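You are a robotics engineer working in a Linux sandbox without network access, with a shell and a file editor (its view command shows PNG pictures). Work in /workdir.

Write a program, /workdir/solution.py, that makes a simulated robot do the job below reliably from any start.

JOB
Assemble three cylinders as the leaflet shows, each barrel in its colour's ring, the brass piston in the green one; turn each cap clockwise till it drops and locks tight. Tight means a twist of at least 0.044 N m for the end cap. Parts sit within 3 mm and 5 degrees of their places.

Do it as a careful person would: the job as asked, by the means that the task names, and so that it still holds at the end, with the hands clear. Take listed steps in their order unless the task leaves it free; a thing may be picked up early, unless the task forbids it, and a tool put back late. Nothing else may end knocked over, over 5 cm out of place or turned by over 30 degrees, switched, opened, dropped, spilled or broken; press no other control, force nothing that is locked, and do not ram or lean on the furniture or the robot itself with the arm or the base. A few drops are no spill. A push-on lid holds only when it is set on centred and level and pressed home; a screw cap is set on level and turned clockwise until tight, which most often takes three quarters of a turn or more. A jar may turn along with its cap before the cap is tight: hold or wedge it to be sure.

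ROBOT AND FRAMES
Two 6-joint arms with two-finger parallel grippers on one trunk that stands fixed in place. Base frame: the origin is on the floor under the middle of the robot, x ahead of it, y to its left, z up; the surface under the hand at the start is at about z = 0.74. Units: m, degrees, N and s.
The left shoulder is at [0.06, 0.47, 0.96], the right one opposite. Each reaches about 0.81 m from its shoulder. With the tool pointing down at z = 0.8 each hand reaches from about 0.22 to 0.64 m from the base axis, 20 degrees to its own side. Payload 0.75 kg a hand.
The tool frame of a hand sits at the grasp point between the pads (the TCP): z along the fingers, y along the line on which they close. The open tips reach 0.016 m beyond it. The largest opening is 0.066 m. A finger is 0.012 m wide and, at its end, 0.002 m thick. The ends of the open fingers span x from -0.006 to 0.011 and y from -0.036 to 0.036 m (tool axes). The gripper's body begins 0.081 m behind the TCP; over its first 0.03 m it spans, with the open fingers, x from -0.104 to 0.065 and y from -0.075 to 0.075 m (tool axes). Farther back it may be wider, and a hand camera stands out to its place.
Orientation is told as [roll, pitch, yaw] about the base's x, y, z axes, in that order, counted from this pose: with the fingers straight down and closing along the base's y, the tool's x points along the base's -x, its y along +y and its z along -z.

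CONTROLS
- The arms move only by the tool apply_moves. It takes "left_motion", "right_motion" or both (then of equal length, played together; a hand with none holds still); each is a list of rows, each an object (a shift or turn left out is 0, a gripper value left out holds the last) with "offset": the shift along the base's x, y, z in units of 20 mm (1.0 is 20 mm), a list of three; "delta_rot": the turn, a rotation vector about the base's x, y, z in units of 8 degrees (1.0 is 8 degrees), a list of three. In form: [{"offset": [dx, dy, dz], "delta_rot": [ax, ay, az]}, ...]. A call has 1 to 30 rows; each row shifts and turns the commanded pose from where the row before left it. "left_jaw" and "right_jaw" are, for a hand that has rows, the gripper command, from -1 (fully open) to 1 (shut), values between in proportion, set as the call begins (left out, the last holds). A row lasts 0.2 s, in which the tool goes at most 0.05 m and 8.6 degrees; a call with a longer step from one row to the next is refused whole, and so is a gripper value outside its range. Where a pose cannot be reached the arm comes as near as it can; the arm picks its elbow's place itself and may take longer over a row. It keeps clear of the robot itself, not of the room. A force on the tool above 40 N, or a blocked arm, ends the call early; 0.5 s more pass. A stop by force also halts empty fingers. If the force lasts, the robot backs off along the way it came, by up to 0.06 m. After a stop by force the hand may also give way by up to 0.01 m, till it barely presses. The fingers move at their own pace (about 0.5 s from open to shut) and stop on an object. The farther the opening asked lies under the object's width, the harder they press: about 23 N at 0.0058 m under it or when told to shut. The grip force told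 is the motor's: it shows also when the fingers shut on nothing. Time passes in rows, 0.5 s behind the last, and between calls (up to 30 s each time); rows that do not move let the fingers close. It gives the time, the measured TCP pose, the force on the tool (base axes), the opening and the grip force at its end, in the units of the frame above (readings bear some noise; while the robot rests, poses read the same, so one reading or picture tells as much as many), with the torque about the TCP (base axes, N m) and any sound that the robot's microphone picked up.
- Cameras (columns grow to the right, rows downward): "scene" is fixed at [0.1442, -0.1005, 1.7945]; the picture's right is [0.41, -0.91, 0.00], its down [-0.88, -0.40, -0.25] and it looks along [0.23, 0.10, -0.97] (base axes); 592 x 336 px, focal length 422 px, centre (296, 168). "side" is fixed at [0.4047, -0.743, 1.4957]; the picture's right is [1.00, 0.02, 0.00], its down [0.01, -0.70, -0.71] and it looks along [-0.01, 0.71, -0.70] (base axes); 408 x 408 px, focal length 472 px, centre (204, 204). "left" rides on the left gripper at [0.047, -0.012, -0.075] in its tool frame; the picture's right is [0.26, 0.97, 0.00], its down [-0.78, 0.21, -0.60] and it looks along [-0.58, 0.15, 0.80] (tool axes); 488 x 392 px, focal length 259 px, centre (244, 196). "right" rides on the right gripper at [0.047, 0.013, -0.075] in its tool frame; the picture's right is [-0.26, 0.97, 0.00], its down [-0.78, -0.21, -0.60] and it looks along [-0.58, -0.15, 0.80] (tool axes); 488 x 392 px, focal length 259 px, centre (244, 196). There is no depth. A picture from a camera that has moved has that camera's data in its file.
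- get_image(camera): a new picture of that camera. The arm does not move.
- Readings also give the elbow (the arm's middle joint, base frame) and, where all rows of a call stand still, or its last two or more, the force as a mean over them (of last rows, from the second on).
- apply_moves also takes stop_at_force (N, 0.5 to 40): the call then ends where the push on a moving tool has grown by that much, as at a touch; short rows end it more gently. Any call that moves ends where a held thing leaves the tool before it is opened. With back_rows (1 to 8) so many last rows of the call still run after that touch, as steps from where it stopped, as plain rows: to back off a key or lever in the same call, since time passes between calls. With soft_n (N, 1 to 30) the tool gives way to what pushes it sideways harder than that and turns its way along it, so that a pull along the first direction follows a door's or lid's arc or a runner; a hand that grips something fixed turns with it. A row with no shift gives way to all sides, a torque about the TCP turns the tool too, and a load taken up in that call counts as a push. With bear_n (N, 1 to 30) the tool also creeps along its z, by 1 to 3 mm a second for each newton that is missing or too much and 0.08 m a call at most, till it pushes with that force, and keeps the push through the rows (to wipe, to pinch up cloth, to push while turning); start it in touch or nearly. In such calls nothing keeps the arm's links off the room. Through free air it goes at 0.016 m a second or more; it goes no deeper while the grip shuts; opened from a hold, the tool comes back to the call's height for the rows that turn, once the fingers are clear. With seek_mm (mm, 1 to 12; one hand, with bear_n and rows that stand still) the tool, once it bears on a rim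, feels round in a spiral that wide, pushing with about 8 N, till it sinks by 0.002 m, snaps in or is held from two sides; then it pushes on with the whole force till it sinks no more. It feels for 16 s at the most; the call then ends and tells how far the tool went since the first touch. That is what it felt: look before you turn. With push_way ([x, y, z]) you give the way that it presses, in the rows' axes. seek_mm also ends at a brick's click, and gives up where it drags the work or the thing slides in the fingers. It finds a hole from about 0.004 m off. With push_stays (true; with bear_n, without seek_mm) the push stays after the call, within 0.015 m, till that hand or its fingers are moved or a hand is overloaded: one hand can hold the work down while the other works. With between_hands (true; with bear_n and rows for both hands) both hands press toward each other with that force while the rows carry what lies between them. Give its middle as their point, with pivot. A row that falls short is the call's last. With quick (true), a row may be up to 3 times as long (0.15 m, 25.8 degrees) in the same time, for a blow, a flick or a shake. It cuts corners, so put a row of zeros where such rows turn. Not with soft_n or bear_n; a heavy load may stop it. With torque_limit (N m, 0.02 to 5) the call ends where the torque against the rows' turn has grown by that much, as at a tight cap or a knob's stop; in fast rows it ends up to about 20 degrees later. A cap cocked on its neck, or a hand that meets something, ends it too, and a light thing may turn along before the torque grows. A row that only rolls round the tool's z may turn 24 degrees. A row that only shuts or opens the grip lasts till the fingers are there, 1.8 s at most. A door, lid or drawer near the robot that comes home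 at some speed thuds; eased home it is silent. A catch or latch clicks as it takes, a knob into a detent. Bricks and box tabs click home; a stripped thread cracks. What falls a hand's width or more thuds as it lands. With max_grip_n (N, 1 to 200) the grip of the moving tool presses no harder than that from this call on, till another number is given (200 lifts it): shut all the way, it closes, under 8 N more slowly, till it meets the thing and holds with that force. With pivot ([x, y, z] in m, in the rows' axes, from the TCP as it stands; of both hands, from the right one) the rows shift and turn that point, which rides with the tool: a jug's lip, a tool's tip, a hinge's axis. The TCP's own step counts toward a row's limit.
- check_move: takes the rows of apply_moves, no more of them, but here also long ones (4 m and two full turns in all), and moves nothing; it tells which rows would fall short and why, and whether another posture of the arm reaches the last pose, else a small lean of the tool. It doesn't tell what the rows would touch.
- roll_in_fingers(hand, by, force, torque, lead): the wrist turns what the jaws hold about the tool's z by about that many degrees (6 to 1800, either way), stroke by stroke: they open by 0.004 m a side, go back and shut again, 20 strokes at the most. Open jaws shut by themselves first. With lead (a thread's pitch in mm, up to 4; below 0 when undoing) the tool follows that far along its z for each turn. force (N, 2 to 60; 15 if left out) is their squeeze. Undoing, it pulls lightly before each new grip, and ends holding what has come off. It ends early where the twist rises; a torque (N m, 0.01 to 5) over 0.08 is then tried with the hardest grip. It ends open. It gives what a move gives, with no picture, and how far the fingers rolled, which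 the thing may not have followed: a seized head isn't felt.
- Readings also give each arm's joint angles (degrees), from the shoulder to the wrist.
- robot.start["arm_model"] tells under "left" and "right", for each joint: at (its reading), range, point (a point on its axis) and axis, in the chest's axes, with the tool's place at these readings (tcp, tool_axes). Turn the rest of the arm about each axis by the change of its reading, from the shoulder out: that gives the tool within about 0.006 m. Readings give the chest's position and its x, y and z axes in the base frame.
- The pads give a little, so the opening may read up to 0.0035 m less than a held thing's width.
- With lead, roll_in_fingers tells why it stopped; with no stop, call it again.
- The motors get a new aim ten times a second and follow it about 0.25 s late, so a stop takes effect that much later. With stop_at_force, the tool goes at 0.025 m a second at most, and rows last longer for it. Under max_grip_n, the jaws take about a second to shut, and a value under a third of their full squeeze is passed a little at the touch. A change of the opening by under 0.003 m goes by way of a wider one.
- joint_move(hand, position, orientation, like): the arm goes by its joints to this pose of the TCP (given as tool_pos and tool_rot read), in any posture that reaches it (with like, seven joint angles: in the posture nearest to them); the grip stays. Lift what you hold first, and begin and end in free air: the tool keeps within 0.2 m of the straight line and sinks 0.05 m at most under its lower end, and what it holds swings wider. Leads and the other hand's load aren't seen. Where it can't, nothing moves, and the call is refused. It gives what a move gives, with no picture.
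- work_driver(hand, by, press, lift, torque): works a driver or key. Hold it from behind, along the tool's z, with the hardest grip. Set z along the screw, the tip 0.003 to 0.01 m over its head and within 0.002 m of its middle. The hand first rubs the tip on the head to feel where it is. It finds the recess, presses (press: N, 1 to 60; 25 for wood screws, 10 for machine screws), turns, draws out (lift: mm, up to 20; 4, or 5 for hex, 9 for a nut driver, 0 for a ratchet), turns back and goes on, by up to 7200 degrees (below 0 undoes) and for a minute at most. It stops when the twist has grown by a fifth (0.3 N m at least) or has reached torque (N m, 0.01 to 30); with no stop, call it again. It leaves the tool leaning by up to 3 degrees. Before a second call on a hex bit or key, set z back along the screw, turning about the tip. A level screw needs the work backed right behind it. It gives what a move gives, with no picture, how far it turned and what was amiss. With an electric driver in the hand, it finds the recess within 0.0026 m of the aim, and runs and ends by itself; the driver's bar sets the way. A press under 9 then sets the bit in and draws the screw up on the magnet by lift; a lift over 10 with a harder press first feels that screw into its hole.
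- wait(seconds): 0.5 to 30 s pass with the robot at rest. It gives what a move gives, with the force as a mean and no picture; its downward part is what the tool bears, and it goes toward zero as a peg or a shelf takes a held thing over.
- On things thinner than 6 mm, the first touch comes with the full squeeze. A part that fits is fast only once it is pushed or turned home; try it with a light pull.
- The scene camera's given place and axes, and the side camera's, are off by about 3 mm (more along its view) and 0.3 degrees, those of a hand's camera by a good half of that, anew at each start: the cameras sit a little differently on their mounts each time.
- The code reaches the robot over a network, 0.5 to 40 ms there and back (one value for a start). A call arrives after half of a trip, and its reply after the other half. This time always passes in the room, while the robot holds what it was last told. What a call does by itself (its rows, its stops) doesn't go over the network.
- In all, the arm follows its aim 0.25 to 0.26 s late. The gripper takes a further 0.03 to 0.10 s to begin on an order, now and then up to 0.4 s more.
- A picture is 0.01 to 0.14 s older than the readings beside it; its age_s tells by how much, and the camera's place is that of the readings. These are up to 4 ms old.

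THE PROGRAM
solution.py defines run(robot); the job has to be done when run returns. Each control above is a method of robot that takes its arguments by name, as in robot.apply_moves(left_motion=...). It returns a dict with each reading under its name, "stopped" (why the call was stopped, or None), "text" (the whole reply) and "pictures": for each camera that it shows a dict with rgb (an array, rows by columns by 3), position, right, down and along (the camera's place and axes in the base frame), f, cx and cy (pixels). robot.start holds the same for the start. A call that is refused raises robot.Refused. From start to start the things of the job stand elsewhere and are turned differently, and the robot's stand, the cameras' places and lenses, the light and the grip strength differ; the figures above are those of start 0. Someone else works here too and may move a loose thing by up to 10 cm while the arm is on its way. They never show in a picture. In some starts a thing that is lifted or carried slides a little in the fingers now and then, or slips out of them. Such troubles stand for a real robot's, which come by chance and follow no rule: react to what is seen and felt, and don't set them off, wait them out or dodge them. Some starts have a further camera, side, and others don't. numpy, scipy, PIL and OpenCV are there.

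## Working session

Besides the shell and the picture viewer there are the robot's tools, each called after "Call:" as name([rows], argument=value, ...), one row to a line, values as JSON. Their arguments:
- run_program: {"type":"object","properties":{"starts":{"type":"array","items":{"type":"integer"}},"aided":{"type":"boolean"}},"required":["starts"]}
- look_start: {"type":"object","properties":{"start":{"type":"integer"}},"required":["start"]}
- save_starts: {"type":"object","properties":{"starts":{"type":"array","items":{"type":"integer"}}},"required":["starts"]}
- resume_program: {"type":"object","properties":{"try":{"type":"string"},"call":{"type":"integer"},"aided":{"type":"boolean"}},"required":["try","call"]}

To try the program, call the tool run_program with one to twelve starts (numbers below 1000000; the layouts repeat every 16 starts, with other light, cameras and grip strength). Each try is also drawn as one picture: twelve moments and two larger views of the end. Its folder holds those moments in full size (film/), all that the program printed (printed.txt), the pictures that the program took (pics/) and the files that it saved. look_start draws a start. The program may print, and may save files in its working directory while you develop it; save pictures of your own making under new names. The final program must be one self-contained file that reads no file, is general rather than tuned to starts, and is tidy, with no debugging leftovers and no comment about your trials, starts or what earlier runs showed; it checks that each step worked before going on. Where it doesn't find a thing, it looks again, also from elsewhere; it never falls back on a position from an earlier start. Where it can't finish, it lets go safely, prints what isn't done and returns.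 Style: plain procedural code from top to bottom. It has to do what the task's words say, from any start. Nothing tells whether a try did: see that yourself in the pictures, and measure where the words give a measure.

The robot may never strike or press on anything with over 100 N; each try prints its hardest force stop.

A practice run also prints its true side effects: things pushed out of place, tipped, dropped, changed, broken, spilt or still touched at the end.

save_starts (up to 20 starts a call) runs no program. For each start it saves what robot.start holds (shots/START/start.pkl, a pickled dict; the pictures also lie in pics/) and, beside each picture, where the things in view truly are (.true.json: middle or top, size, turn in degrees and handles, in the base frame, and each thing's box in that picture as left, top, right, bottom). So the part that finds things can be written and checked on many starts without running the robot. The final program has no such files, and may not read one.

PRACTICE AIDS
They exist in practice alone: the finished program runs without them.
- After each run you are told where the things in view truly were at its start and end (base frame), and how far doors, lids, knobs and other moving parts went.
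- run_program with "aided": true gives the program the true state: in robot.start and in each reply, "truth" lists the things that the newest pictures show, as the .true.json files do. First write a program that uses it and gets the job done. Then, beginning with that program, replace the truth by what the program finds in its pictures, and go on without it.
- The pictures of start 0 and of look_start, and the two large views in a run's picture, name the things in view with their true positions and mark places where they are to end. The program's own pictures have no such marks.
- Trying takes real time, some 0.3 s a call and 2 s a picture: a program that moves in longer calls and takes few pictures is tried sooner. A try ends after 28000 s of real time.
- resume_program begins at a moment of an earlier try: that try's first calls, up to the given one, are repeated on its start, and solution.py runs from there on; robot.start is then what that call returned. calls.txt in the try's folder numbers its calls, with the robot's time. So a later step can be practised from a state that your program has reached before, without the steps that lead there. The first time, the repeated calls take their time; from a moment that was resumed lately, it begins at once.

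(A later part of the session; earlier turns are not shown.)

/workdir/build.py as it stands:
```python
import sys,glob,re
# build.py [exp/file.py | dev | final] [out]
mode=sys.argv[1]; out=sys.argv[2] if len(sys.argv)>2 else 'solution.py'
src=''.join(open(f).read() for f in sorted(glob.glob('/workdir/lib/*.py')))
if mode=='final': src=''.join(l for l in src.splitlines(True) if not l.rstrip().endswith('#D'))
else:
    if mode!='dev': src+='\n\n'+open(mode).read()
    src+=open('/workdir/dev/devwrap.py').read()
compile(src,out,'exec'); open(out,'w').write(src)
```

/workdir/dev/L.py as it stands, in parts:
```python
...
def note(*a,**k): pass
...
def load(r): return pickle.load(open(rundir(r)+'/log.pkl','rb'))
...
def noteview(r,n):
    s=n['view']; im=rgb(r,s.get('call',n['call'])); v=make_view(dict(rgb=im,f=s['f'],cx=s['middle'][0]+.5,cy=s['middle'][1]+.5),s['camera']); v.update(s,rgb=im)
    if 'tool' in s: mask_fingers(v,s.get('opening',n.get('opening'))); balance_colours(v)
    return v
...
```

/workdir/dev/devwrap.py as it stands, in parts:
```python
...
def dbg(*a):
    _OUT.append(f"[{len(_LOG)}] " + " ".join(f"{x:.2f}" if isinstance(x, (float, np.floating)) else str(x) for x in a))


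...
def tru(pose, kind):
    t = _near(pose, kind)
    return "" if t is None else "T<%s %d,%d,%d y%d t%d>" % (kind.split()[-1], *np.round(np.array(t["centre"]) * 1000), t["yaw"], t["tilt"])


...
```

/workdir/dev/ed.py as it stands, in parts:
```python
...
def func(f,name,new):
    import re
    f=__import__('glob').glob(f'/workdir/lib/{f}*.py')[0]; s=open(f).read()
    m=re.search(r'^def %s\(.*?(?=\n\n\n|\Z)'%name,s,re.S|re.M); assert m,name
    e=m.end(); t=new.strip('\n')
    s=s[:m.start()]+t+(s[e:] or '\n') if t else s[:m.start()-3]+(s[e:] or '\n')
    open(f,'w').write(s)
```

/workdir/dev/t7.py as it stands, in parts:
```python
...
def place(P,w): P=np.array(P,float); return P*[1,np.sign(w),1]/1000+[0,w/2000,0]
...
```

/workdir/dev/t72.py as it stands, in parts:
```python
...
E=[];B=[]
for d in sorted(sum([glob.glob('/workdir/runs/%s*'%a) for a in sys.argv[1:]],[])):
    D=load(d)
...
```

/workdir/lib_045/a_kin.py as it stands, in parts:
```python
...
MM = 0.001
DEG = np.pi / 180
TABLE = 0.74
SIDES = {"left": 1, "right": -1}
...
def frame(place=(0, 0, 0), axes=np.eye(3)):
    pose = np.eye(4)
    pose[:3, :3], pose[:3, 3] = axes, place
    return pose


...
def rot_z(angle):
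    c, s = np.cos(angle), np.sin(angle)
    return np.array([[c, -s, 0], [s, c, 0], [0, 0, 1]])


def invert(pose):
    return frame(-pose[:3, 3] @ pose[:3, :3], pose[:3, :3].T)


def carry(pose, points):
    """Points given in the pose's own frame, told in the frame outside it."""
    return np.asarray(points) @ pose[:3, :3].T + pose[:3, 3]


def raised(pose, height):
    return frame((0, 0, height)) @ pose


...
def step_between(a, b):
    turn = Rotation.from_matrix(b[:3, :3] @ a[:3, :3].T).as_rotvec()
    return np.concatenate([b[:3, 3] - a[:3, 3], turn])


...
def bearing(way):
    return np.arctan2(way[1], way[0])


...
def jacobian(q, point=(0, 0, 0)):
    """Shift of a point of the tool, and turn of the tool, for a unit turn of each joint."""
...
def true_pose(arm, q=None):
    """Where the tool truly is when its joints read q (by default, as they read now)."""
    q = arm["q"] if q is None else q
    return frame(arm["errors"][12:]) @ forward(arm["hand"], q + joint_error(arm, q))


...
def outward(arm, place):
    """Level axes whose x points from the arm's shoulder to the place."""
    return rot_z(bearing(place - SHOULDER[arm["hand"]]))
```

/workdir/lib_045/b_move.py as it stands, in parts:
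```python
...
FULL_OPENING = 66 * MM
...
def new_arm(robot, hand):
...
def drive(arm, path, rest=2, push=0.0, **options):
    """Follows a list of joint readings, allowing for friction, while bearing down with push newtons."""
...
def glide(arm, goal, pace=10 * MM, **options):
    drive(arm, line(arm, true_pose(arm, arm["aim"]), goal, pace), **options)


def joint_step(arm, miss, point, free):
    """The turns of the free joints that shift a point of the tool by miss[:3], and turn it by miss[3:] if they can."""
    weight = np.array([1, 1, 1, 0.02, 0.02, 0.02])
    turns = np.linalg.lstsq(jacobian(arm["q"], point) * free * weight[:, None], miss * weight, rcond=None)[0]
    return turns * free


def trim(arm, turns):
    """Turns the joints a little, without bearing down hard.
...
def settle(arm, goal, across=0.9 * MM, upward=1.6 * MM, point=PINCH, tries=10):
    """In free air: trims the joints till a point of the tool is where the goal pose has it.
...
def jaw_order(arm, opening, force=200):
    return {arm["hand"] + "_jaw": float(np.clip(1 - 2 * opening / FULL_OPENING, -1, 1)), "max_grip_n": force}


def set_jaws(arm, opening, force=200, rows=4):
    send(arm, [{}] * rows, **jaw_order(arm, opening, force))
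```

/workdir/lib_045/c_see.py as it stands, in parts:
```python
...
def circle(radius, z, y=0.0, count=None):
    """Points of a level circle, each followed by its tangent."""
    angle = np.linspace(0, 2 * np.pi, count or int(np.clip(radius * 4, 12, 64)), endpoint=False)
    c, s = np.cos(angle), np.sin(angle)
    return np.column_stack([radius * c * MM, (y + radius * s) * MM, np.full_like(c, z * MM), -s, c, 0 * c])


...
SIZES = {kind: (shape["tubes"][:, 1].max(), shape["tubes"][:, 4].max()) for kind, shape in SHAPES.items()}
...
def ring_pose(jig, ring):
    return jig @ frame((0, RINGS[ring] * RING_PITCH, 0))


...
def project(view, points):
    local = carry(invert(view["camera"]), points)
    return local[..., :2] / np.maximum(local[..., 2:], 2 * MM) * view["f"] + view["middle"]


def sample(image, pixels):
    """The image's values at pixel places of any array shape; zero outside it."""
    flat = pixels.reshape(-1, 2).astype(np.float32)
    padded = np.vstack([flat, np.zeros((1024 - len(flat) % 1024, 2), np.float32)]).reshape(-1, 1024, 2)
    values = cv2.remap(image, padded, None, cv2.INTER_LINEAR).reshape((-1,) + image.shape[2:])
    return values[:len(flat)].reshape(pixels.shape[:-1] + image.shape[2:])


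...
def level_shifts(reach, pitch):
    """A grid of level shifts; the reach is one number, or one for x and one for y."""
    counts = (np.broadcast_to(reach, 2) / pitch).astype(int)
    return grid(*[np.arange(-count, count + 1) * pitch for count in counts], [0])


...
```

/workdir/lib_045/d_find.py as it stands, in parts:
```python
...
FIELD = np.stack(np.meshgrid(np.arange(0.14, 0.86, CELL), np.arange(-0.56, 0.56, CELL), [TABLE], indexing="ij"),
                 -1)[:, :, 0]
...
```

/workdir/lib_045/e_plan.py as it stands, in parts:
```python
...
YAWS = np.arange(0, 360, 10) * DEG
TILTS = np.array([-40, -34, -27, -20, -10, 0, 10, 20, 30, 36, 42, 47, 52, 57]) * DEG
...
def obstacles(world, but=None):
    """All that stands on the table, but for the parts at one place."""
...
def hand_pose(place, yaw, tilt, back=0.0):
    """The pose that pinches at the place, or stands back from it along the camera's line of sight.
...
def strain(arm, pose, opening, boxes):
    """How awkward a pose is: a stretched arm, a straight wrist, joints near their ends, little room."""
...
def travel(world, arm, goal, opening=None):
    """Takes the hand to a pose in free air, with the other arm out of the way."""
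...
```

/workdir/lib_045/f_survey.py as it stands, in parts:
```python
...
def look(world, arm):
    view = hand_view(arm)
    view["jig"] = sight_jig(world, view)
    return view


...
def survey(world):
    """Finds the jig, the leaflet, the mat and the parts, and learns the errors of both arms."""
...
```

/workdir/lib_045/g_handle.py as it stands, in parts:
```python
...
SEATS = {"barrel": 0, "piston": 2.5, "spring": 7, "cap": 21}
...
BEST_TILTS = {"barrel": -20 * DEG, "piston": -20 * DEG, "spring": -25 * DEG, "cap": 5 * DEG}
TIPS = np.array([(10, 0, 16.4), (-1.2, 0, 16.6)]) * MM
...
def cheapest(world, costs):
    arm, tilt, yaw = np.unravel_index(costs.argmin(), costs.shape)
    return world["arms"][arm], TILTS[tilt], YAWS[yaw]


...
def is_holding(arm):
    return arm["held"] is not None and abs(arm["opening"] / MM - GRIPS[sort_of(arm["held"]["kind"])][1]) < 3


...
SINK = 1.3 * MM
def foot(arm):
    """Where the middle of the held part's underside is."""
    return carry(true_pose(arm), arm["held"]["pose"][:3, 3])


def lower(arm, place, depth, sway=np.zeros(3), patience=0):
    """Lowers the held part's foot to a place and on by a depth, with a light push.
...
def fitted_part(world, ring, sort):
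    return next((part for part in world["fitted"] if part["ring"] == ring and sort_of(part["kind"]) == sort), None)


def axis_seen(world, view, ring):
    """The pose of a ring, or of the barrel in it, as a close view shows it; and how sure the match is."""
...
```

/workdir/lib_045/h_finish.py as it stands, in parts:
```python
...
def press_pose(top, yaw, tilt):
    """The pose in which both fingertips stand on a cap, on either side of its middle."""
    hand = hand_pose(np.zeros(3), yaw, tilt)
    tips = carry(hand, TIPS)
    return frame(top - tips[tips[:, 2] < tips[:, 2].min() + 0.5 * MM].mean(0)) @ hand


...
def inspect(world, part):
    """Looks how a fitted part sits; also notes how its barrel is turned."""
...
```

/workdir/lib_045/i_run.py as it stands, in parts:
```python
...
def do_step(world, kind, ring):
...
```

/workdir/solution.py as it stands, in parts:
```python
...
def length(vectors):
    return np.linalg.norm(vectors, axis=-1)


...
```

Call:
run_program(starts=[200,207], aided=true)

```text
start 200: the program ran to its end; ended at 380 s after 259 calls; force stops 0; side effects: none; picture: runs/049_start200/film.png
truly, at the start (base frame, m): wide-bore barrel middle [0.428, 0.194, 0.752], turned -62.0 degrees; large piston middle [0.569, -0.061, 0.751], turned -128.0 degrees; coil spring middle [0.371, -0.024, 0.748], turned -176.0 degrees; narrow-bore barrel middle [0.382, 0.034, 0.752], turned 59.0 degrees; small piston middle [0.589, -0.159, 0.751], turned 53.0 degrees; coil spring middle [0.501, -0.171, 0.748], turned -50.0 degrees; wide-bore barrel middle [0.409, -0.086, 0.752], turned 164.0 degrees; large piston middle [0.54, -0.162, 0.751], turned 165.0 degrees; coil spring middle [0.438, -0.326, 0.748], turned -55.0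 degrees; end cap middle [0.311, -0.188, 0.764], turned -69.0 degrees; end cap middle [0.332, -0.242, 0.764], turned -34.0 degrees; end cap middle [0.352, -0.297, 0.764], turned 1.0 degrees; cap stand middle [0.332, -0.242, 0.752], turned -69.0 degrees; small parts tray middle [0.52, -0.275, 0.744], turned -90.0 degrees; black plug middle [0.505, -0.501, 0.746], turned -90.0 degrees; black lead middle [0.378, -0.525, 0.743]
truly, at the end (base frame, m): wide-bore barrel middle [0.428, 0.194, 0.752], turned -62.0 degrees; large piston middle [0.569, -0.061, 0.751], turned -128.0 degrees; coil spring middle [0.318, -0.142, 0.748], turned -111.0 degrees; narrow-bore barrel middle [0.382, 0.034, 0.752], turned 59.0 degrees; small piston middle [0.589, -0.159, 0.751], turned 53.0 degrees; coil spring middle [0.313, -0.105, 0.748], turned -43.0 degrees; wide-bore barrel middle [0.409, -0.086, 0.752], turned 164.0 degrees; large piston middle [0.54, -0.162, 0.751], turned 165.0 degrees; coil spring middle [0.322, -0.078, 0.748], turned -34.0 degrees; end cap middle [0.311, -0.188, 0.764], turned -69.0 degrees; end cap middle [0.332, -0.242, 0.764], turned -34.0 degrees; end cap middle [0.352, -0.297, 0.764], turned 1.0 degrees; cap stand middle [0.332, -0.242, 0.752], turned -69.0 degrees; small parts tray middle [0.52, -0.275, 0.744], turned -90.0 degrees; red tape gun middle [0.459, 0.469, 0.769], turned 10.0 degrees; brown carton back bottom flap middle [0.359, 0.735, 0.751], turned to 0.0 degrees (shut 90.0, open 0.0)
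truly, parts that move: brown carton right bottom flap turns from 90 (shut) to 0 (open) degrees: -0 at the start, -0 to -0 on the way, -0 at the end; brown carton right wall turns from 90 (shut) to 0 (open) degrees: 2 at the start, 2 to 2 on the way, 2 at the end; brown carton back bottom flap turns from 90 (shut) to 0 (open) degrees: 0 at the start, 0 to 0 on the way, 0 at the end
calls 259 real 184 cpu 45

start 207: the program ran to its end; ended at 698 s after 528 calls; force stops 0; side effects: none; picture: runs/049_start207/film.png
truly, at the start (base frame, m): wide-bore barrel middle [0.571, 0.069, 0.752], turned -6.0 degrees; large piston middle [0.38, -0.105, 0.751], turned 11.0 degrees; coil spring middle [0.571, -0.153, 0.748], turned -126.0 degrees; narrow-bore barrel middle [0.41, -0.166, 0.752], turned -135.0 degrees; small piston middle [0.612, -0.396, 0.751], turned -16.0 degrees; coil spring middle [0.352, -0.037, 0.748], turned 47.0 degrees; wide-bore barrel middle [0.416, 0.126, 0.752], turned 161.0 degrees; large piston middle [0.394, 0.027, 0.751], turned -177.0 degrees; coil spring middle [0.286, -0.142, 0.748], turned 44.0 degrees; end cap middle [0.403, -0.28, 0.764], turned -88.0 degrees; end cap middle [0.405, -0.338, 0.764], turned -53.0 degrees; end cap middle [0.407, -0.396, 0.764], turned -18.0 degrees; cap stand middle [0.405, -0.338, 0.752], turned -88.0 degrees; small parts tray middle [0.52, -0.325, 0.744], turned -90.0 degrees
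truly, at the end (base frame, m): wide-bore barrel middle [0.571, 0.069, 0.752], turned -6.0 degrees; large piston middle [0.38, -0.105, 0.751], turned 11.0 degrees; coil spring middle [0.299, -0.095, 0.748], turned 154.0 degrees; narrow-bore barrel middle [0.41, -0.166, 0.752], turned -135.0 degrees; small piston middle [0.612, -0.396, 0.751], turned -16.0 degrees; wide-bore barrel middle [0.416, 0.126, 0.752], turned 161.0 degrees; large piston middle [0.394, 0.027, 0.751], turned -177.0 degrees; coil spring middle [0.33, -0.132, 0.748], turned -40.0 degrees; end cap middle [0.403, -0.28, 0.764], turned -88.0 degrees; end cap middle [0.405, -0.338, 0.764], turned -53.0 degrees; end cap middle [0.407, -0.396, 0.764], turned -18.0 degrees; cap stand middle [0.405, -0.338, 0.752], turned -88.0 degrees; red tape gun middle [0.459, 0.419, 0.769], turned 10.0 degrees; small parts tray middle [0.52, -0.325, 0.744], turned -90.0 degrees; brown carton right wall middle [0.445, 0.65, 0.744], turned to 2.0 degrees (shut 90.0, open 0.0); brown carton back bottom flap middle [0.359, 0.685, 0.751], turned to 0.0 degrees (shut 90.0, open 0.0)
truly, parts that move: brown carton right wall turns from 90 (shut) to 0 (open) degrees: 2 at the start, 2 to 2 on the way, 2 at the end; brown carton back bottom flap turns from 90 (shut) to 0 (open) degrees: 0 at the start, 0 to 0 on the way, 0 at the end; brown carton right bottom flap turns from 90 (shut) to 0 (open) degrees: -0 at the start, -0 to -0 on the way, -0 at the end
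calls 528 real 339 cpu 78
```

```bash
cd /workdir; cp solution_045.py solution.py; cd dev; cat > t73.py <<'EOF'
from L import *
N=[n for d in sorted(glob.glob('/workdir/runs/%s*'%sys.argv[1])) for n in load(d)['notes'] if n['tag']=='drop']
def rep(name,g):
    if not g: return
    d=np.array([length((n['b']-n['a'])[:2]) for n in g]); s=np.array([length(n['seen'][:2]) for n in g])
    print('%-10s n %2d rms true %.2f seen %.2f max %.1f | tilt %.1f fall %.1f opened %.1f'%(name,len(g),np.sqrt((d**2).mean()),np.sqrt((s**2).mean()),d.max(),np.mean([n['a'][3] for n in g]),np.mean([(n['a']-n['b'])[2] for n in g]),1000*np.mean([n['w2']-n['w'] for n in g])))
for w in 'ABC': rep(w,[n for n in N if n['way']==w])
for c in (0,4):
    for h in (10,7): rep('c%d h%d'%(c,h),[n for n in N if n['cant']==c and n['height']==h])
for lo,hi in((0,1),(2,3),(4,30)): rep('tilt%d-%d'%(lo,hi),[n for n in N if lo<=n['a'][3]<=hi])
print('settled',np.mean([n['ok'] for n in N]),np.mean([n['n'] for n in N]),'toppled',sum(n['b'][3]>20 for n in N),'hand moved',np.std([n['moved'] for n in N],0))
EOF
python3 t73.py 049
```

```text
A          n  9 rms true 10.23 seen 6.37 max 18.4 | tilt 2.6 fall 8.9 opened 8.0
B          n  8 rms true 7.43 seen 6.52 max 18.0 | tilt 4.8 fall 9.5 opened 7.9
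C          n  7 rms true 21.42 seen 1.83 max 56.5 | tilt 2.1 fall 8.6 opened 8.1
c0 h10     n  6 rms true 6.70 seen 1.32 max 16.1 | tilt 0.8 fall 10.0 opened 8.0
c0 h7      n  9 rms true 2.36 seen 2.36 max 4.5 | tilt 1.3 fall 7.4 opened 8.0
c4 h10     n  6 rms true 13.41 seen 10.53 max 18.4 | tilt 7.8 fall 10.7 opened 8.1
c4 h7      n  3 rms true 32.65 seen 1.16 max 56.5 | tilt 4.0 fall 8.3 opened 8.0
tilt0-1    n 10 rms true 1.92 seen 1.87 max 4.5 | tilt 0.7 fall 8.7 opened 7.9
tilt2-3    n  6 rms true 10.06 seen 5.85 max 18.0 | tilt 2.2 fall 8.7 opened 8.1
tilt4-30   n  8 rms true 22.23 seen 7.82 max 56.5 | tilt 7.0 fall 9.6 opened 8.1
settled 0.625 7.291666666666667 toppled 6 hand moved [0.42 0.56 1.09]
```

```bash
cd /workdir/dev; python3 - <<'EOF'
from L import *
for d in sorted(glob.glob('/workdir/runs/049*')):
    for n in load(d)['notes']:
        if n['tag']=='drop':
            y=n['tool'][:2,1]; T=np.array([[-y[1],y[0]],y])
            print(n['way'],'t%d>%d'%(n['a'][3],n['m'][3]),'h%d'%(n['a'][2]-748),(T@(n['b']-n['a'])[:2]).round().astype(int),'TOP' if n['b'][3]>20 else '',end=' | ')
    print()
EOF
```

```text
A t2>2 h11 [  9 -13] TOP | B t0>0 h12 [-1  1]  | C t2>1 h8 [ 0 -2]  | A t1>1 h7 [0 0]  | B t1>1 h7 [-1  4]  | C t2>2 h7 [1 3]  | A t5>5 h11 [11 14] TOP | B t27>28 h12 [-9  0] TOP | 
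A t0>0 h9 [ 0 -1]  | B t1>1 h10 [-1  0]  | C t0>0 h10 [ 1 -1]  | A t2>2 h7 [0 3]  | B t1>1 h7 [ 3 -2]  | C t2>2 h7 [-1  1]  | A t4>4 h11 [-3  0]  | B t3>4 h12 [ 14 -11] TOP | C t4>4 h9 [1 2]  | A t4>4 h7 [-2  1]  | B t4>4 h8 [0 0]  | C t4>4 h10 [-24 -51] TOP | A t1>1 h8 [0 0]  | B t1>1 h8 [-1  0]  | C t1>1 h9 [0 0]  | A t4>4 h9 [ 13 -12] TOP | 
```

```bash
cd /workdir/dev; cat > t74.py <<'EOF'
from L import *
# data set: inspection views of springs in wide bores, with the true offset from the barrel
out=[]
for d in sorted(sum([glob.glob('/workdir/runs/%s*'%a) for a in sys.argv[1:]],[])):
    D=load(d)
    for n in D['notes']:
        if n['tag']!='inner' or 'green' in n['fits'][0][0]: continue
        ax=n['fits'][0][1]; T={t['name'].split()[-1]:t for t in D['log'][n['call']-1][2].get('truth',[]) if length(t['centre'][:2]-ax[:2,3])<.012}
        if not {'spring','barrel'}<=set(T) or T['spring']['centre'][2]>.7695: continue
        v=noteview(d,n); v={k:v[k] for k in ('image','clear','camera','f','middle')}
        c=np.round(project(v,carry(ax,(0,0,.02)))).astype(int)-60
        v.update(image=v['image'][c[1]:c[1]+120,c[0]:c[0]+120].copy(),clear=v['clear'][c[1]:c[1]+120,c[0]:c[0]+120].copy(),middle=v['middle']-c)
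        out.append((v,ax,n['fits'][0][0],(np.array(T['spring']['centre'])-T['barrel']['centre'])[:2]))
pickle.dump(out,open('bore.pkl','wb')); print(len(out))
EOF
python3 t74.py 037 040 041 045
cat > t75.py <<'EOF'
from L import *
X=pickle.load(open('bore.pkl','rb'))
print('view angles',np.percentile([np.degrees(np.arctan2(length((v['camera']-ax)[:2,3]),(v['camera']-ax)[2,3]-.02)) for v,ax,_,_ in X],[10,50,90,100]))
sh=level_shifts(3.01*MM,.2*MM); sh=sh[length(sh)<3.01*MM]
F={'m':lambda I:3*I[...,:2].max(-1)-2*I[...,2],'logm':lambda I:np.log(np.maximum(3*I[...,:2].max(-1)-2*I[...,2],0)+30),'r':lambda I:I[...,0],'logr':lambda I:np.log(I[...,0]+8),
 'l2':lambda I:2*np.log(I[...,0]+8)-np.log(I[...,2]+8),'l3':lambda I:3*np.log(I[...,0]+8)-2*np.log(I[...,2]+8)}
res=[]
for (fn,f),zs,r in itertools.product(F.items(),[(22,),(19,22),(16,19,22),(10,13,16,19,22)],(6.6,6.9)):
    P=np.vstack([circle(r,z,count=48)[:,:3] for z in zs]); E=[]
    for v,ax,k,t in X:
        s=sample(f(v['image']).astype(np.float32),project(v,carry(ax,P)+sh[:,None])).mean(1); E.append((sh[s.argmin(),:2]-t)/MM)
    E=np.array(E); w=np.array(['white' in x[2] for x in X])
    res.append((np.sqrt((E**2).mean()),'%s %s %s y %.2f w %.2f max %.1f'%(fn,zs,r,np.sqrt((E[~w]**2).mean()),np.sqrt((E[w]**2).mean()),length(E).max())))
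for a,b in sorted(res)[:6]: print('%.2f'%a,b)
EOF
python3 t75.py
```

```text
92
view angles [4.5  5.56 6.65 9.34]
0.47 logm (16, 19, 22) 6.9 y 0.47 w 0.46 max 1.2
0.47 l3 (16, 19, 22) 6.9 y 0.48 w 0.47 max 1.2
0.48 l2 (16, 19, 22) 6.9 y 0.48 w 0.47 max 1.1
0.48 logr (19, 22) 6.6 y 0.47 w 0.49 max 1.4
0.49 logm (19, 22) 6.6 y 0.48 w 0.51 max 1.4
0.50 r (19, 22) 6.6 y 0.47 w 0.52 max 1.6
```

```bash
cd /workdir; dev/e <<'EOF'
sub('g','''    """Stops bearing down, opens the fingers a little, and rises clear. Fingers that meet a wall are eased off it."""
    drive(arm, [arm["q"]], rest=0)
''','''    """Stops bearing down, opens the fingers a little, and rises clear. Fingers that meet a wall are eased off it.

    The grip is slackened first, since a hard grip that snaps open jolts the work.
    """
    drive(arm, [arm["q"]], rest=0)
    if is_holding(arm):
        set_jaws(arm, 0, LIGHT_GRIP)
''')
sub('g','RELAY_COST = 4.0\n','LIGHT_GRIP = 3\nRELAY_COST = 4.0\n')
sub('h','set_jaws(arm, 0, 3, rows=8)','set_jaws(arm, 0, LIGHT_GRIP, rows=8)')
func('g','lower','''def lower(arm, point, place, depth, sway=np.zeros(3), patience=0):
    """Lowers a point of the tool, such as the held part's foot, to a place and on by a depth, with a light push.

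    While it stands on something, it is rubbed to and fro and urged aside by sway, for patience steps.
    """
    first, sunk, rubs, aside, unloaded = true_pose(arm), 0.5 * MM, 0, np.zeros(3), [1.0]
    trail = []  #D
    for _ in range(30 + patience):
        start, before = carry(true_pose(arm), point), aside
        spare = np.median(unloaded) + (5 if start[2] > place[2] + 2.5 * MM else 1.8) - arm["push"]
        if sunk >= 0.5 * MM:
            unloaded.append(arm["push"])
        elif spare < 0:
            rubs += 1
            aside = rubs * sway + (0.6 + 0.1 * rubs) * MM * rot_z(2.6 * rubs)[:, 0]
        if start[2] <= place[2] - depth or rubs > patience or length((place - start)[:2]) > 6 * MM:
            break
        miss = 0.35 * (place + before - start) + aside - before
        miss = np.r_[miss[:2], -np.clip(sunk, 0, SINK), 0, 0, step_between(true_pose(arm), first)[5]]
        turns = joint_step(arm, miss, point, np.array([0, 1, 0, 1, 1, 1]))
        turns[1] = -SINK * np.clip((spare + 1) / 2.5, 0.01, 1) / jacobian(arm["q"])[2, 1]
        trim(arm, turns)
        sunk = start[2] - carry(true_pose(arm), point)[2]
        trail.append(np.r_[(carry(true_pose(arm), point) - place) @ outward(arm, place) / MM, rubs])  #D
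    if arm["held"]: note("lower", trail=np.array(trail), kind=arm["held"]["kind"], place=place)  #D
    if arm["held"]: dbg("  lower", len(trail), (foot(arm) - place + (0, 0, depth)) / MM, rubs, tru(frame(foot(arm)), arm["held"]["kind"]))  #D
''')
sub('g','lower(arm, np.r_[foot(arm)[:2], TABLE], 6 * MM)','lower(arm, arm["held"]["pose"][:3, 3], np.r_[foot(arm)[:2], TABLE], 6 * MM)')
sub('g','lower(arm, target[:3, 3], depth * MM, sway,','lower(arm, arm["held"]["pose"][:3, 3], target[:3, 3], depth * MM, sway,')
sub('h','''PRESS_OPENING = 25 * MM
''','''# The openings at which both fingertips stand on a cap, and on a spring.
PRESS_OPENING, SLIDE_OPENING = 25 * MM, 11.5 * MM
# A spring has play in a wide bore; farther than this from its middle, it is slid there.
CENTRED = 1.5 * MM
''')
sub('h','both fingertips stand on a cap, on either side','both fingertips stand on a part, on either side')
sub('h','''def inner_fit(''','''def spring_offset(view, axis, play):
    """The level shift from a bore's middle at which the dark ring of its spring shows."""
    shifts = level_shifts(play, 0.2 * MM)
    shifts = shifts[length(shifts) <= play]
    coils = carry(axis, np.vstack([circle(6.9, z, count=48)[:, :3] for z in (16, 19, 22)]))
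    redness = np.log(sample(view["image"], project(view, coils + shifts[:, None])) + 8) @ (2, 0, -1)
    return shifts[redness.mean(1).argmin()]


def inner_fit(''')
sub('h','''    return "home" if there else "missing", None
''','''    if there and part["kind"] == "spring":
        offset = spring_offset(view, axis, (bore - 7.4) * MM)
        part["offset"] = offset; dbg("NOTE o%.1f" % (length(offset) / MM))  #D
        if length(offset) > CENTRED and part["slides"] < 4:
            return "off centre", -offset
    return "home" if there else "missing", None
''')
sub('h','''def finish_part(''','''def slide_spring(world, part, way):
    """Stands the fingertips' corners lightly on a spring, and slides it this way to the middle of its bore."""
    height = (0, 0, SEATS["spring"] * MM + SIZES["spring"][1])
    middle = carry(ring_pose(world["jig"], part["ring"]), height)
    boxes = obstacles(world, but=middle)
    costs = np.array([[[strain(arm, press_pose(middle, yaw, tilt), FULL_OPENING, boxes) + 20 * (abs(tilt) < 15 * DEG)
                        + 3 * abs(tilt + 25 * DEG) for yaw in YAWS] for tilt in TILTS] for arm in world["arms"]])
    arm, tilt, yaw = cheapest(world, costs + 20 * np.sin(YAWS - bearing(way)) ** 2)
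    travel(world, arm, raised(press_pose(middle - way, yaw, tilt), 0.015), FULL_OPENING)
    middle = carry(axis_seen(world, look(world, arm), part["ring"])[0], height)
    middle = middle + part.pop("test", 0); dbg(" slide", arm["hand"], tilt / DEG, yaw / DEG, way / MM, tru(part["pose"], "spring"))  #D
    goal = press_pose(middle - way, yaw, tilt)
    tips = carry(invert(goal), middle - way)
    glide(arm, raised(goal, 6 * MM), pace=3 * MM, **jaw_order(arm, SLIDE_OPENING))
    settle(arm, raised(goal, 6 * MM), across=0.6 * MM, point=tips)
    lower(arm, tips, middle - way, 2.5 * MM)
    for _ in range(8):
        miss = (middle - carry(true_pose(arm), tips))[:2]
        dbg("   drag", (carry(true_pose(arm), tips) - middle) @ rot_z(bearing(way)) / MM, arm["push"], arm["opening"] / MM, tru(part["pose"], "spring"), tru(part["pose"], part["ring"] + " barrel"))  #D
        if miss @ way[:2] < 0.4 * MM * length(way):
            break
        turns = joint_step(arm, np.r_[0.5 * miss, np.zeros(4)], tips, np.array([0, 1, 0, 1, 1, 1]))
        turns[1] = max(turns[1], 0.001 * DEG)
        trim(arm, turns)
    glide(arm, raised(true_pose(arm), 0.02), pace=4 * MM)
    dbg("   after", tru(part["pose"], "spring"), tru(part["pose"], part["ring"] + " barrel"))  #D


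def finish_part(''')
sub('h','''    elif is_cap and state != "home" and''','''    elif state == "off centre":
        part["slides"] += 1
        slide_spring(world, part, way)
    elif is_cap and state != "home" and''')
sub('g','''world["fitted"].append({"kind": kind, "ring": ring, "pose": pose, "done": False, "nudges": 0})''','''world["fitted"].append(dict(kind=kind, ring=ring, pose=pose, done=False, nudges=0, slides=0))''')
EOF
cat > exp/slide.py <<'EOF'
def run(robot):
    global CENTRED
    world = {"robot": robot, "arms": [new_arm(robot, hand) for hand in SIDES], "jig": None, "leaflet": None,
             "mat": np.zeros(FIELD.shape[:2]), "stand": [], "loose": [], "fitted": [], "misses": [], "vain searches": 0, "relays": 0}
    survey(world)
    world["lost at"] = world["jig"][:3, 3]; CENTRED = 9
    for ring in ("yellow", "white"):
        for kind in (ring + " barrel", "red piston", "spring"): do_step(world, kind, ring)
        part = fitted_part(world, ring, "spring")
        for i in range(10):
            o = part["offset"]; goal = np.zeros(3) if length(o) > 1.5 * MM else 2.6 * MM * rot_z(2.4 * i)[:, 0]
            part["test"] = goal
            slide_spring(world, part, goal - o)
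            state = inspect(world, part)[0]; R = rot_z(bearing(goal - o))
            dbg("RESULT", "in" if not goal.any() else "out", state, "%.1f" % (length(goal - o) / MM), ((part["offset"] - o) @ R / MM)[:2].round(1))
EOF
python3 build.py exp/slide.py
```

```text
(no output)
```

Call:
run_program(starts=[207], aided=true)

```text
start 207: the program ran to its end; ended at 903 s after 719 calls; force stops 0; side effects: none; picture: runs/050_start207/film.png
truly, at the start (base frame, m): wide-bore barrel middle [0.571, 0.069, 0.752], turned -6.0 degrees; large piston middle [0.38, -0.105, 0.751], turned 11.0 degrees; coil spring middle [0.571, -0.153, 0.748], turned -126.0 degrees; narrow-bore barrel middle [0.41, -0.166, 0.752], turned -135.0 degrees; small piston middle [0.612, -0.396, 0.751], turned -16.0 degrees; coil spring middle [0.352, -0.037, 0.748], turned 47.0 degrees; wide-bore barrel middle [0.416, 0.126, 0.752], turned 161.0 degrees; large piston middle [0.394, 0.027, 0.751], turned -177.0 degrees; coil spring middle [0.286, -0.142, 0.748], turned 44.0 degrees; end cap middle [0.403, -0.28, 0.764], turned -88.0 degrees; end cap middle [0.405, -0.338, 0.764], turned -53.0 degrees; end cap middle [0.407, -0.396, 0.764], turned -18.0 degrees; cap stand middle [0.405, -0.338, 0.752], turned -88.0 degrees; small parts tray middle [0.52, -0.325, 0.744], turned -90.0 degrees
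truly, at the end (base frame, m): wide-bore barrel middle [0.47, 0.0, 0.766], turned -15.0 degrees; large piston middle [0.469, 0.001, 0.767], turned -80.0 degrees; coil spring middle [0.47, -0.16, 0.769], turned -123.0 degrees; narrow-bore barrel middle [0.41, -0.166, 0.752], turned -135.0 degrees; small piston middle [0.612, -0.396, 0.751], turned -16.0 degrees; coil spring middle [0.352, -0.037, 0.748], turned 47.0 degrees; wide-bore barrel middle [0.47, -0.16, 0.766], turned -127.0 degrees; large piston middle [0.471, -0.16, 0.767], turned 166.0 degrees; coil spring middle [0.468, 0.001, 0.769], turned -90.0 degrees; end cap middle [0.403, -0.28, 0.764], turned -88.0 degrees; end cap middle [0.405, -0.338, 0.764], turned -53.0 degrees; end cap middle [0.407, -0.396, 0.764], turned -18.0 degrees; small parts tray middle [0.52, -0.325, 0.744], turned -90.0 degrees; cap stand middle [0.405, -0.338, 0.752], turned -88.0 degrees; red tape gun middle [0.459, 0.419, 0.769], turned 10.0 degrees; leaflet middle [0.765, -0.118, 0.873], turned -83.0 degrees
truly, parts that move: brown carton right wall turns from 90 (shut) to 0 (open) degrees: 2 at the start, 2 to 2 on the way, 2 at the end; brown carton back bottom flap turns from 90 (shut) to 0 (open) degrees: 0 at the start, 0 to 0 on the way, 0 at the end; brown carton right bottom flap turns from 90 (shut) to 0 (open) degrees: -0 at the start, -0 to -0 on the way, -0 at the end; brown carton back wall turns from 90 (shut) to 0 (open) degrees: 178 at the start, 178 to 178 on the way, 178 at the end
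calls 719 real 389 cpu 43
```

```bash
cd /workdir; cp solution_045.py solution.py; grep RESULT runs/050*/dbg.txt | cut -d' ' -f3- | tr -s ' ' | tr '\n' '|'; echo; grep -E " slide |drag|after" runs/050*/dbg.txt | head -16 | tr -s ' ' | sed 's/T<//g;s/>//g'
```

```text
out home 3.4 [2.6 0.6]|in home 1.9 [1.7 0.7]|out home 2.0 [ 2. -0.2]|in home 2.6 [ 2.4 -0.6]|out home 3.2 [ 2.9 -0.8]|in home 2.4 [ 3.3 -1.3]|in home 1.5 [0.8 0.3]|out home 1.9 [ 1.6 -0. ]|in home 2.2 [1.6 0.4]|out home 2.3 [1.7 0.1]|in home 1.8 [ 0.8 -0.3]|out home 3.5 [1.3 0.7]|out home 2.6 [ 0.5 -0.8]|in home 2.0 [ 1.2 -0.1]|out home 2.0 [1.2 0.7]|in home 2.2 [ 1.6 -0.8]|out home 3.6 [2.7 0.5]|in home 1.9 [ 1.5 -2.1]|in home 2.2 [ 0.6 -0. ]|in home 1.5 [ 1.4 -0.4]|
[170] slide left -27.00 180.00 [3.4 0.2 0. ] spring 469,0,769 y-87 t0
[189] drag [-3.12 -0.27 2.41] 3.00 11.30 spring 469,-1,769 y-87 t1 barrel 469,0,766 y-15 t0
[190] drag [-2.48 -0.24 2.56] 3.60 11.30 spring 470,-1,769 y-87 t1 barrel 469,0,766 y-15 t0
[191] drag [-1.09 -0.24 2.46] 1.80 11.30 spring 471,0,769 y-88 t1 barrel 470,0,766 y-15 t0
[192] drag [-0.39 0.18 2.27] 3.60 11.30 spring 472,0,769 y-87 t2 barrel 470,0,766 y-15 t0
[193] after spring 471,0,769 y-87 t0 barrel 470,0,766 y-15 t0
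[199] slide right -27.00 200.00 [-1.8 -0.6 0. ] spring 471,0,769 y-87 t0
[213] drag [-1.61 -0.17 2.37] 3.70 11.50 spring 471,0,769 y-88 t0 barrel 470,0,766 y-15 t0
[214] drag [-1.82 -0.1 2.38] 3.40 11.50 spring 472,0,769 y-88 t0 barrel 470,0,766 y-15 t0
[215] drag [-1.17 -0.2 2.24] 4.40 11.50 spring 471,0,769 y-87 t1 barrel 469,0,766 y-15 t0
[216] drag [-1.12 -0.12 2.13] 4.60 11.50 spring 471,0,769 y-88 t0 barrel 469,0,766 y-15 t0
[217] drag [-1.4 -0.58 2.35] 3.10 11.50 spring 471,0,769 y-87 t1 barrel 469,0,766 y-15 t0
[218] drag [-0.61 -0.21 2.22] 3.80 11.50 spring 470,0,769 y-88 t1 barrel 469,0,766 y-15 t0
[219] drag [-1.08 -0.49 2.43] 2.90 11.60 spring 471,0,769 y-88 t0 barrel 469,0,766 y-15 t0
[220] drag [-0.26 -0.19 2.3 ] 3.30 11.60 spring 470,-1,769 y-89 t1 barrel 469,0,766 y-15 t0
[221] after spring 470,-1,769 y-89 t0 barrel 469,0,766 y-15 t0
```

```bash
cd /workdir; dev/e <<'EOF'
func('h','press_pose','''def press_pose(top, yaw, tilt, corners=TIPS):
    """The pose in which both fingertips stand on a part, on either side of its middle."""
    hand = hand_pose(np.zeros(3), yaw, tilt)
    tips = carry(hand, corners)
    return frame(top - tips[tips[:, 2] < tips[:, 2].min() + 0.5 * MM].mean(0)) @ hand
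''')
sub('h','CENTRED = 1.5 * MM\n','CENTRED = 1.5 * MM\nPAD_CORNERS = np.array([(10, 0, 16.4), (-6, 0, 16.4)]) * MM\n')
func('h','slide_spring','''def slide_spring(world, part, way):
    """Stands the corners of both pads lightly on a spring, and slides it this way to the middle of its bore."""
    height = (0, 0, SEATS["spring"] * MM + SIZES["spring"][1])
    top = carry(ring_pose(world["jig"], part["ring"]), height) - way
    boxes = obstacles(world, but=top)
    costs = np.array([[[strain(arm, press_pose(top, yaw, tilt, PAD_CORNERS), FULL_OPENING, boxes)
                        + 3 * abs(tilt - BEST_TILTS["spring"]) + 20 * (abs(tilt) < 15 * DEG)
                        for yaw in YAWS] for tilt in TILTS] for arm in world["arms"]])
    arm, tilt, yaw = cheapest(world, costs + 20 * np.sin(YAWS - bearing(way)) ** 2)
    travel(world, arm, raised(press_pose(top, yaw, tilt, PAD_CORNERS), 0.015), FULL_OPENING)
    top = carry(axis_seen(world, look(world, arm), part["ring"])[0], height) - way
    top = top + part.pop("test", 0); dbg(" slide", arm["hand"], tilt / DEG, yaw / DEG, way / MM, tru(part["pose"], "spring"))  #D
    goal = press_pose(top, yaw, tilt, PAD_CORNERS)
    tips = carry(invert(goal), top)
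    glide(arm, raised(goal, 6 * MM), pace=3 * MM, **jaw_order(arm, SLIDE_OPENING))
    settle(arm, raised(goal, 6 * MM), across=0.6 * MM, point=tips)
    lower(arm, tips, top, 2.5 * MM)
    dbg("RESULT x @", int(tilt / DEG), ((carry(true_pose(arm), tips) - top) @ rot_z(bearing(way)) / MM).round(1))  #D
    for _ in range(8):
        miss = (top + way - carry(true_pose(arm), tips))[:2]
        dbg("   drag", (carry(true_pose(arm), tips) - top - way) @ rot_z(bearing(way)) / MM, arm["push"], arm["opening"] / MM, tru(part["pose"], "spring"), tru(part["pose"], part["ring"] + " barrel"))  #D
        if miss @ way[:2] < 0.4 * MM * length(way):
            break
        turns = joint_step(arm, np.r_[0.5 * miss, np.zeros(4)], tips, np.array([0, 1, 0, 1, 1, 1]))
        turns[1] = max(turns[1], 0.001 * DEG)  # The shoulder keeps bearing down.
        trim(arm, turns)
    glide(arm, raised(true_pose(arm), 0.02), pace=4 * MM)
    dbg("   after", tru(part["pose"], "spring"), tru(part["pose"], part["ring"] + " barrel"))  #D
''')
EOF
python3 build.py exp/slide.py
```

```text
(no output)
```

Call:
run_program(starts=[70007,203], aided=true)

```text
start 70007: the program ran to its end; ended at 915 s after 757 calls; force stops 0; side effects: none; picture: runs/051_start70007/film.png
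truly, at the start (base frame, m): wide-bore barrel middle [0.445, 0.066, 0.752], turned 87.0 degrees; large piston middle [0.193, -0.32, 0.751], turned -65.0 degrees; narrow-bore barrel middle [0.305, -0.033, 0.752], turned 53.0 degrees; small piston middle [0.42, -0.236, 0.751], turned 70.0 degrees; coil spring middle [0.473, -0.068, 0.748], turned -165.0 degrees; wide-bore barrel middle [0.306, 0.093, 0.752], turned 38.0 degrees; large piston middle [0.26, -0.227, 0.751], turned -28.0 degrees; coil spring middle [0.558, -0.381, 0.748], turned 85.0 degrees; end cap middle [0.271, -0.33, 0.764], turned -93.0 degrees; end cap middle [0.268, -0.388, 0.764], turned -58.0 degrees; end cap middle [0.265, -0.446, 0.764], turned -23.0 degrees; small parts tray middle [0.42, -0.375, 0.744], turned -90.0 degrees; cap stand middle [0.268, -0.388, 0.752], turned -93.0 degrees; red tape gun middle [0.359, 0.369, 0.769], turned 10.0 degrees; leaflet middle [0.649, -0.101, 0.873], turned -107.0 degrees
truly, at the end (base frame, m): wide-bore barrel middle [0.369, -0.05, 0.766], turned 76.0 degrees; large piston middle [0.369, -0.21, 0.767], turned -12.0 degrees; coil spring middle [0.367, -0.049, 0.769], turned 157.0 degrees; narrow-bore barrel middle [0.305, -0.033, 0.752], turned 53.0 degrees; small piston middle [0.42, -0.236, 0.751], turned 70.0 degrees; coil spring middle [0.369, -0.209, 0.769], turned -178.0 degrees; wide-bore barrel middle [0.369, -0.21, 0.766], turned 48.0 degrees; large piston middle [0.369, -0.05, 0.767], turned 23.0 degrees; end cap middle [0.271, -0.33, 0.764], turned -93.0 degrees; end cap middle [0.268, -0.388, 0.764], turned -58.0 degrees; end cap middle [0.265, -0.446, 0.764], turned -23.0 degrees; small parts tray middle [0.42, -0.375, 0.744],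 turned -90.0 degrees; cap stand middle [0.268, -0.388, 0.752], turned -93.0 degrees; red tape gun middle [0.359, 0.369, 0.769], turned 10.0 degrees; leaflet middle [0.649, -0.101, 0.873], turned -107.0 degrees; brown carton back wall middle [0.345, 0.635, 0.751], turned to 178.0 degrees (shut 90.0, open 0.0)
truly, parts that move: brown carton right top flap turns from 90 (shut) to 0 (open) degrees: -0 at the start, -0 to -0 on the way, -0 at the end; brown carton back wall turns from 90 (shut) to 0 (open) degrees: 178 at the start, 178 to 178 on the way, 178 at the end; brown carton back top flap turns from 90 (shut) to 0 (open) degrees: 0 at the start, 0 to 0 on the way, 0 at the end; brown carton right wall turns from 90 (shut) to 0 (open) degrees: 2 at the start, 2 to 2 on the way, 2 at the end; brown carton back bottom flap turns from 90 (shut) to 0 (open) degrees: 0 at the start, 0 to 0 on the way, 0 at the end
calls 757 real 397 cpu 43

start 203: the program ran to its end; ended at 914 s after 741 calls; force stops 0; side effects: none; picture: runs/051_start203/film.png
truly, at the start (base frame, m): wide-bore barrel middle [0.601, 0.026, 0.752], turned -43.0 degrees; large piston middle [0.364, 0.081, 0.751], turned -100.0 degrees; coil spring middle [0.479, -0.068, 0.748], turned -14.0 degrees; narrow-bore barrel middle [0.433, 0.115, 0.752], turned 66.0 degrees; small piston middle [0.68, -0.235, 0.751], turned 164.0 degrees; coil spring middle [0.584, 0.095, 0.748], turned -136.0 degrees; wide-bore barrel middle [0.598, 0.235, 0.752], turned -15.0 degrees; large piston middle [0.408, -0.043, 0.751], turned -13.0 degrees; coil spring middle [0.597, -0.042, 0.748], turned -123.0 degrees; end cap middle [0.426, -0.104, 0.764], turned -91.0 degrees;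 end cap middle [0.424, -0.162, 0.764], turned -56.0 degrees; end cap middle [0.423, -0.22, 0.764], turned -21.0 degrees; cap stand middle [0.424, -0.162, 0.752], turned -91.0 degrees; small parts tray middle [0.57, -0.175, 0.744], turned -90.0 degrees; black lead middle [0.428, -0.425, 0.743]; black plug middle [0.555, -0.401, 0.746], turned -90.0 degrees
truly, at the end (base frame, m): wide-bore barrel middle [0.52, 0.15, 0.766], turned 26.0 degrees; large piston middle [0.519, 0.15, 0.767], turned -59.0 degrees; coil spring middle [0.517, -0.01, 0.769], turned -12.0 degrees; narrow-bore barrel middle [0.433, 0.115, 0.752], turned 66.0 degrees; small piston middle [0.68, -0.235, 0.751], turned 164.0 degrees; coil spring middle [0.517, 0.15, 0.769], turned -145.0 degrees; wide-bore barrel middle [0.519, -0.01, 0.766], turned -22.0 degrees; large piston middle [0.519, -0.01, 0.767], turned 12.0 degrees; coil spring middle [0.597, -0.042, 0.748], turned -123.0 degrees; end cap middle [0.426, -0.104, 0.764], turned -91.0 degrees; end cap middle [0.424, -0.162, 0.764], turned -56.0 degrees; end cap middle [0.423, -0.22, 0.764], turned -21.0 degrees; small parts tray middle [0.57, -0.175, 0.744], turned -90.0 degrees; cap stand middle [0.424, -0.162, 0.752], turned -91.0 degrees; leaflet middle [0.767, 0.117, 0.873], turned -87.0 degrees; black lead middle [0.428, -0.425, 0.743]
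calls 741 real 374 cpu 39
```

```bash
cd /workdir; cp solution_045.py solution.py; for d in runs/051*; do grep -h RESULT $d/dbg.txt | cut -d' ' -f3- | tr -s ' ' | sed 's/^x @/|/; s/home //; s/\[ /[/; s/ \]/]/' | tr '\n' ' '; echo; done; grep -h -E "drag|after" runs/051*/dbg.txt | grep -o -E "spring [0-9,-]+ y-?[0-9]+ t[0-9]+" | sed -E 's/.*,([0-9]+) y.* t/\1 t/' | sort | uniq -c | tr -s ' \n' ' '
```

```text
| -20 [-0.6 -0.7 1.2] out 2.9 [-0.6 -0.2] | -20 [-0.2 -0.2 0.6] out 1.5 [1.3 0.] | -20 [0.6 0.1 0.6] in 2.4 [0.4 -0.2] | -20 [0.4 -0.2 0.9] in 2.0 [1. 0.3] | -27 [-0.5 -0. 0.5] out 2.3 [0.9 -0.8] | -20 [0.3 0.9 0.6] in 2.1 [0.1 -0.2] | -20 [0.8 0.3 0.6] in 2.0 [1.4 0.4] | -27 [0.7 -0.7 0.6] out 3.0 [1.7 -1.6] | -27 [0.2 -0.1 0.7] in 2.5 [1.9 -0.5] | -20 [-0.3 0.4 0.7] out 2.6 [2. 0.3] | -27 [-0.2 -0.1 -0.] out 2.4 [1.6 1.3] | -27 [0.3 0.3 -0.1] in 2.0 [1. -0.3] | -34 [0.1 -0. -0.5] out 3.4 [1.6 0.2] | -27 [-0.1 0.2 -0.1] out 3.0 [0.8 0.7] | -27 [-0.4 -0.2 -0.3] out 2.8 [2.1 0.1] | -27 [0.9 0.4 -0.2] in 1.8 [0.2 -0.2] | -27 [0.2 0.2 -0.] in 1.7 [0.9 0.1] | -34 [-0. -0.9 -0.5] out 2.1 [1.4 -0.8] | -27 [-0.1 0.3 -0.1] in 2.3 [0.9 -0.5] | -34 [-0. -0. 0.5] out 2.7 [1.6 0.5] 
| -27 [-0.1 -0.5 -0.1] in 1.5 [0.9 -1.1] | -27 [-0.3 -0. -0.] out 1.3 [0.9 -0.6] | -27 [-0.3 0.4 0.5] in 2.3 [2. -0.5] | -20 [0.6 0.1 0.7] out 3.0 [1. 0.7] | -20 [-0.4 0.4 0.7] out 2.7 [2.8 0.7] | -27 [0.7 0.3 1.1] in 2.4 [0.9 -0.4] | -20 [-0.1 0.1 0.7] in 1.6 [0.6 0.8] | -27 [0.9 0.6 0.1] out 2.3 [0. 0.2] | -27 [0.3 0.1 0.5] out 3.6 [0.9 0.2] | -27 [-0.7 0. -0.] out 2.3 [2.1 -0.3] | -27 [-0. 0.4 0.5] out 2.4 [0.8 0.1] | -27 [-0.1 -0.1 0.5] out 3.2 [2.3 -0.2] | -27 [0.4 0.3 0.3] in 1.9 [2.4 -1.8] | -27 [-0.4 0.1 0.1] in 1.8 [1.9 0.6] | -20 [0.5 0.2 0.2] out 2.3 [1.2 0.4] | -27 [-0.9 -0.4 0.2] out 3.7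 [1.4 -1.3] | -27 [-0.4 0. 0.1] in 2.0 [2. 0.2] | -27 [0.2 -0.2 -1.9] out 2.5 [-2.4 -0.4] | -27 [0.6 -0.3 -0.4] in 2.4 [1.8 -0.1] | -27 [-0.3 0.7 0.2] out 2.4 [0.7 -0.3] 
 100 769 t0 107 769 t1 27 769 t2 7 769 t3 3 769 t4 2 770 t0 5 770 t1 3 770 t2 4 770 t3 4 770 t4 4 770 t5 1 770 t6 2 770 t7 1 770 t8 
```

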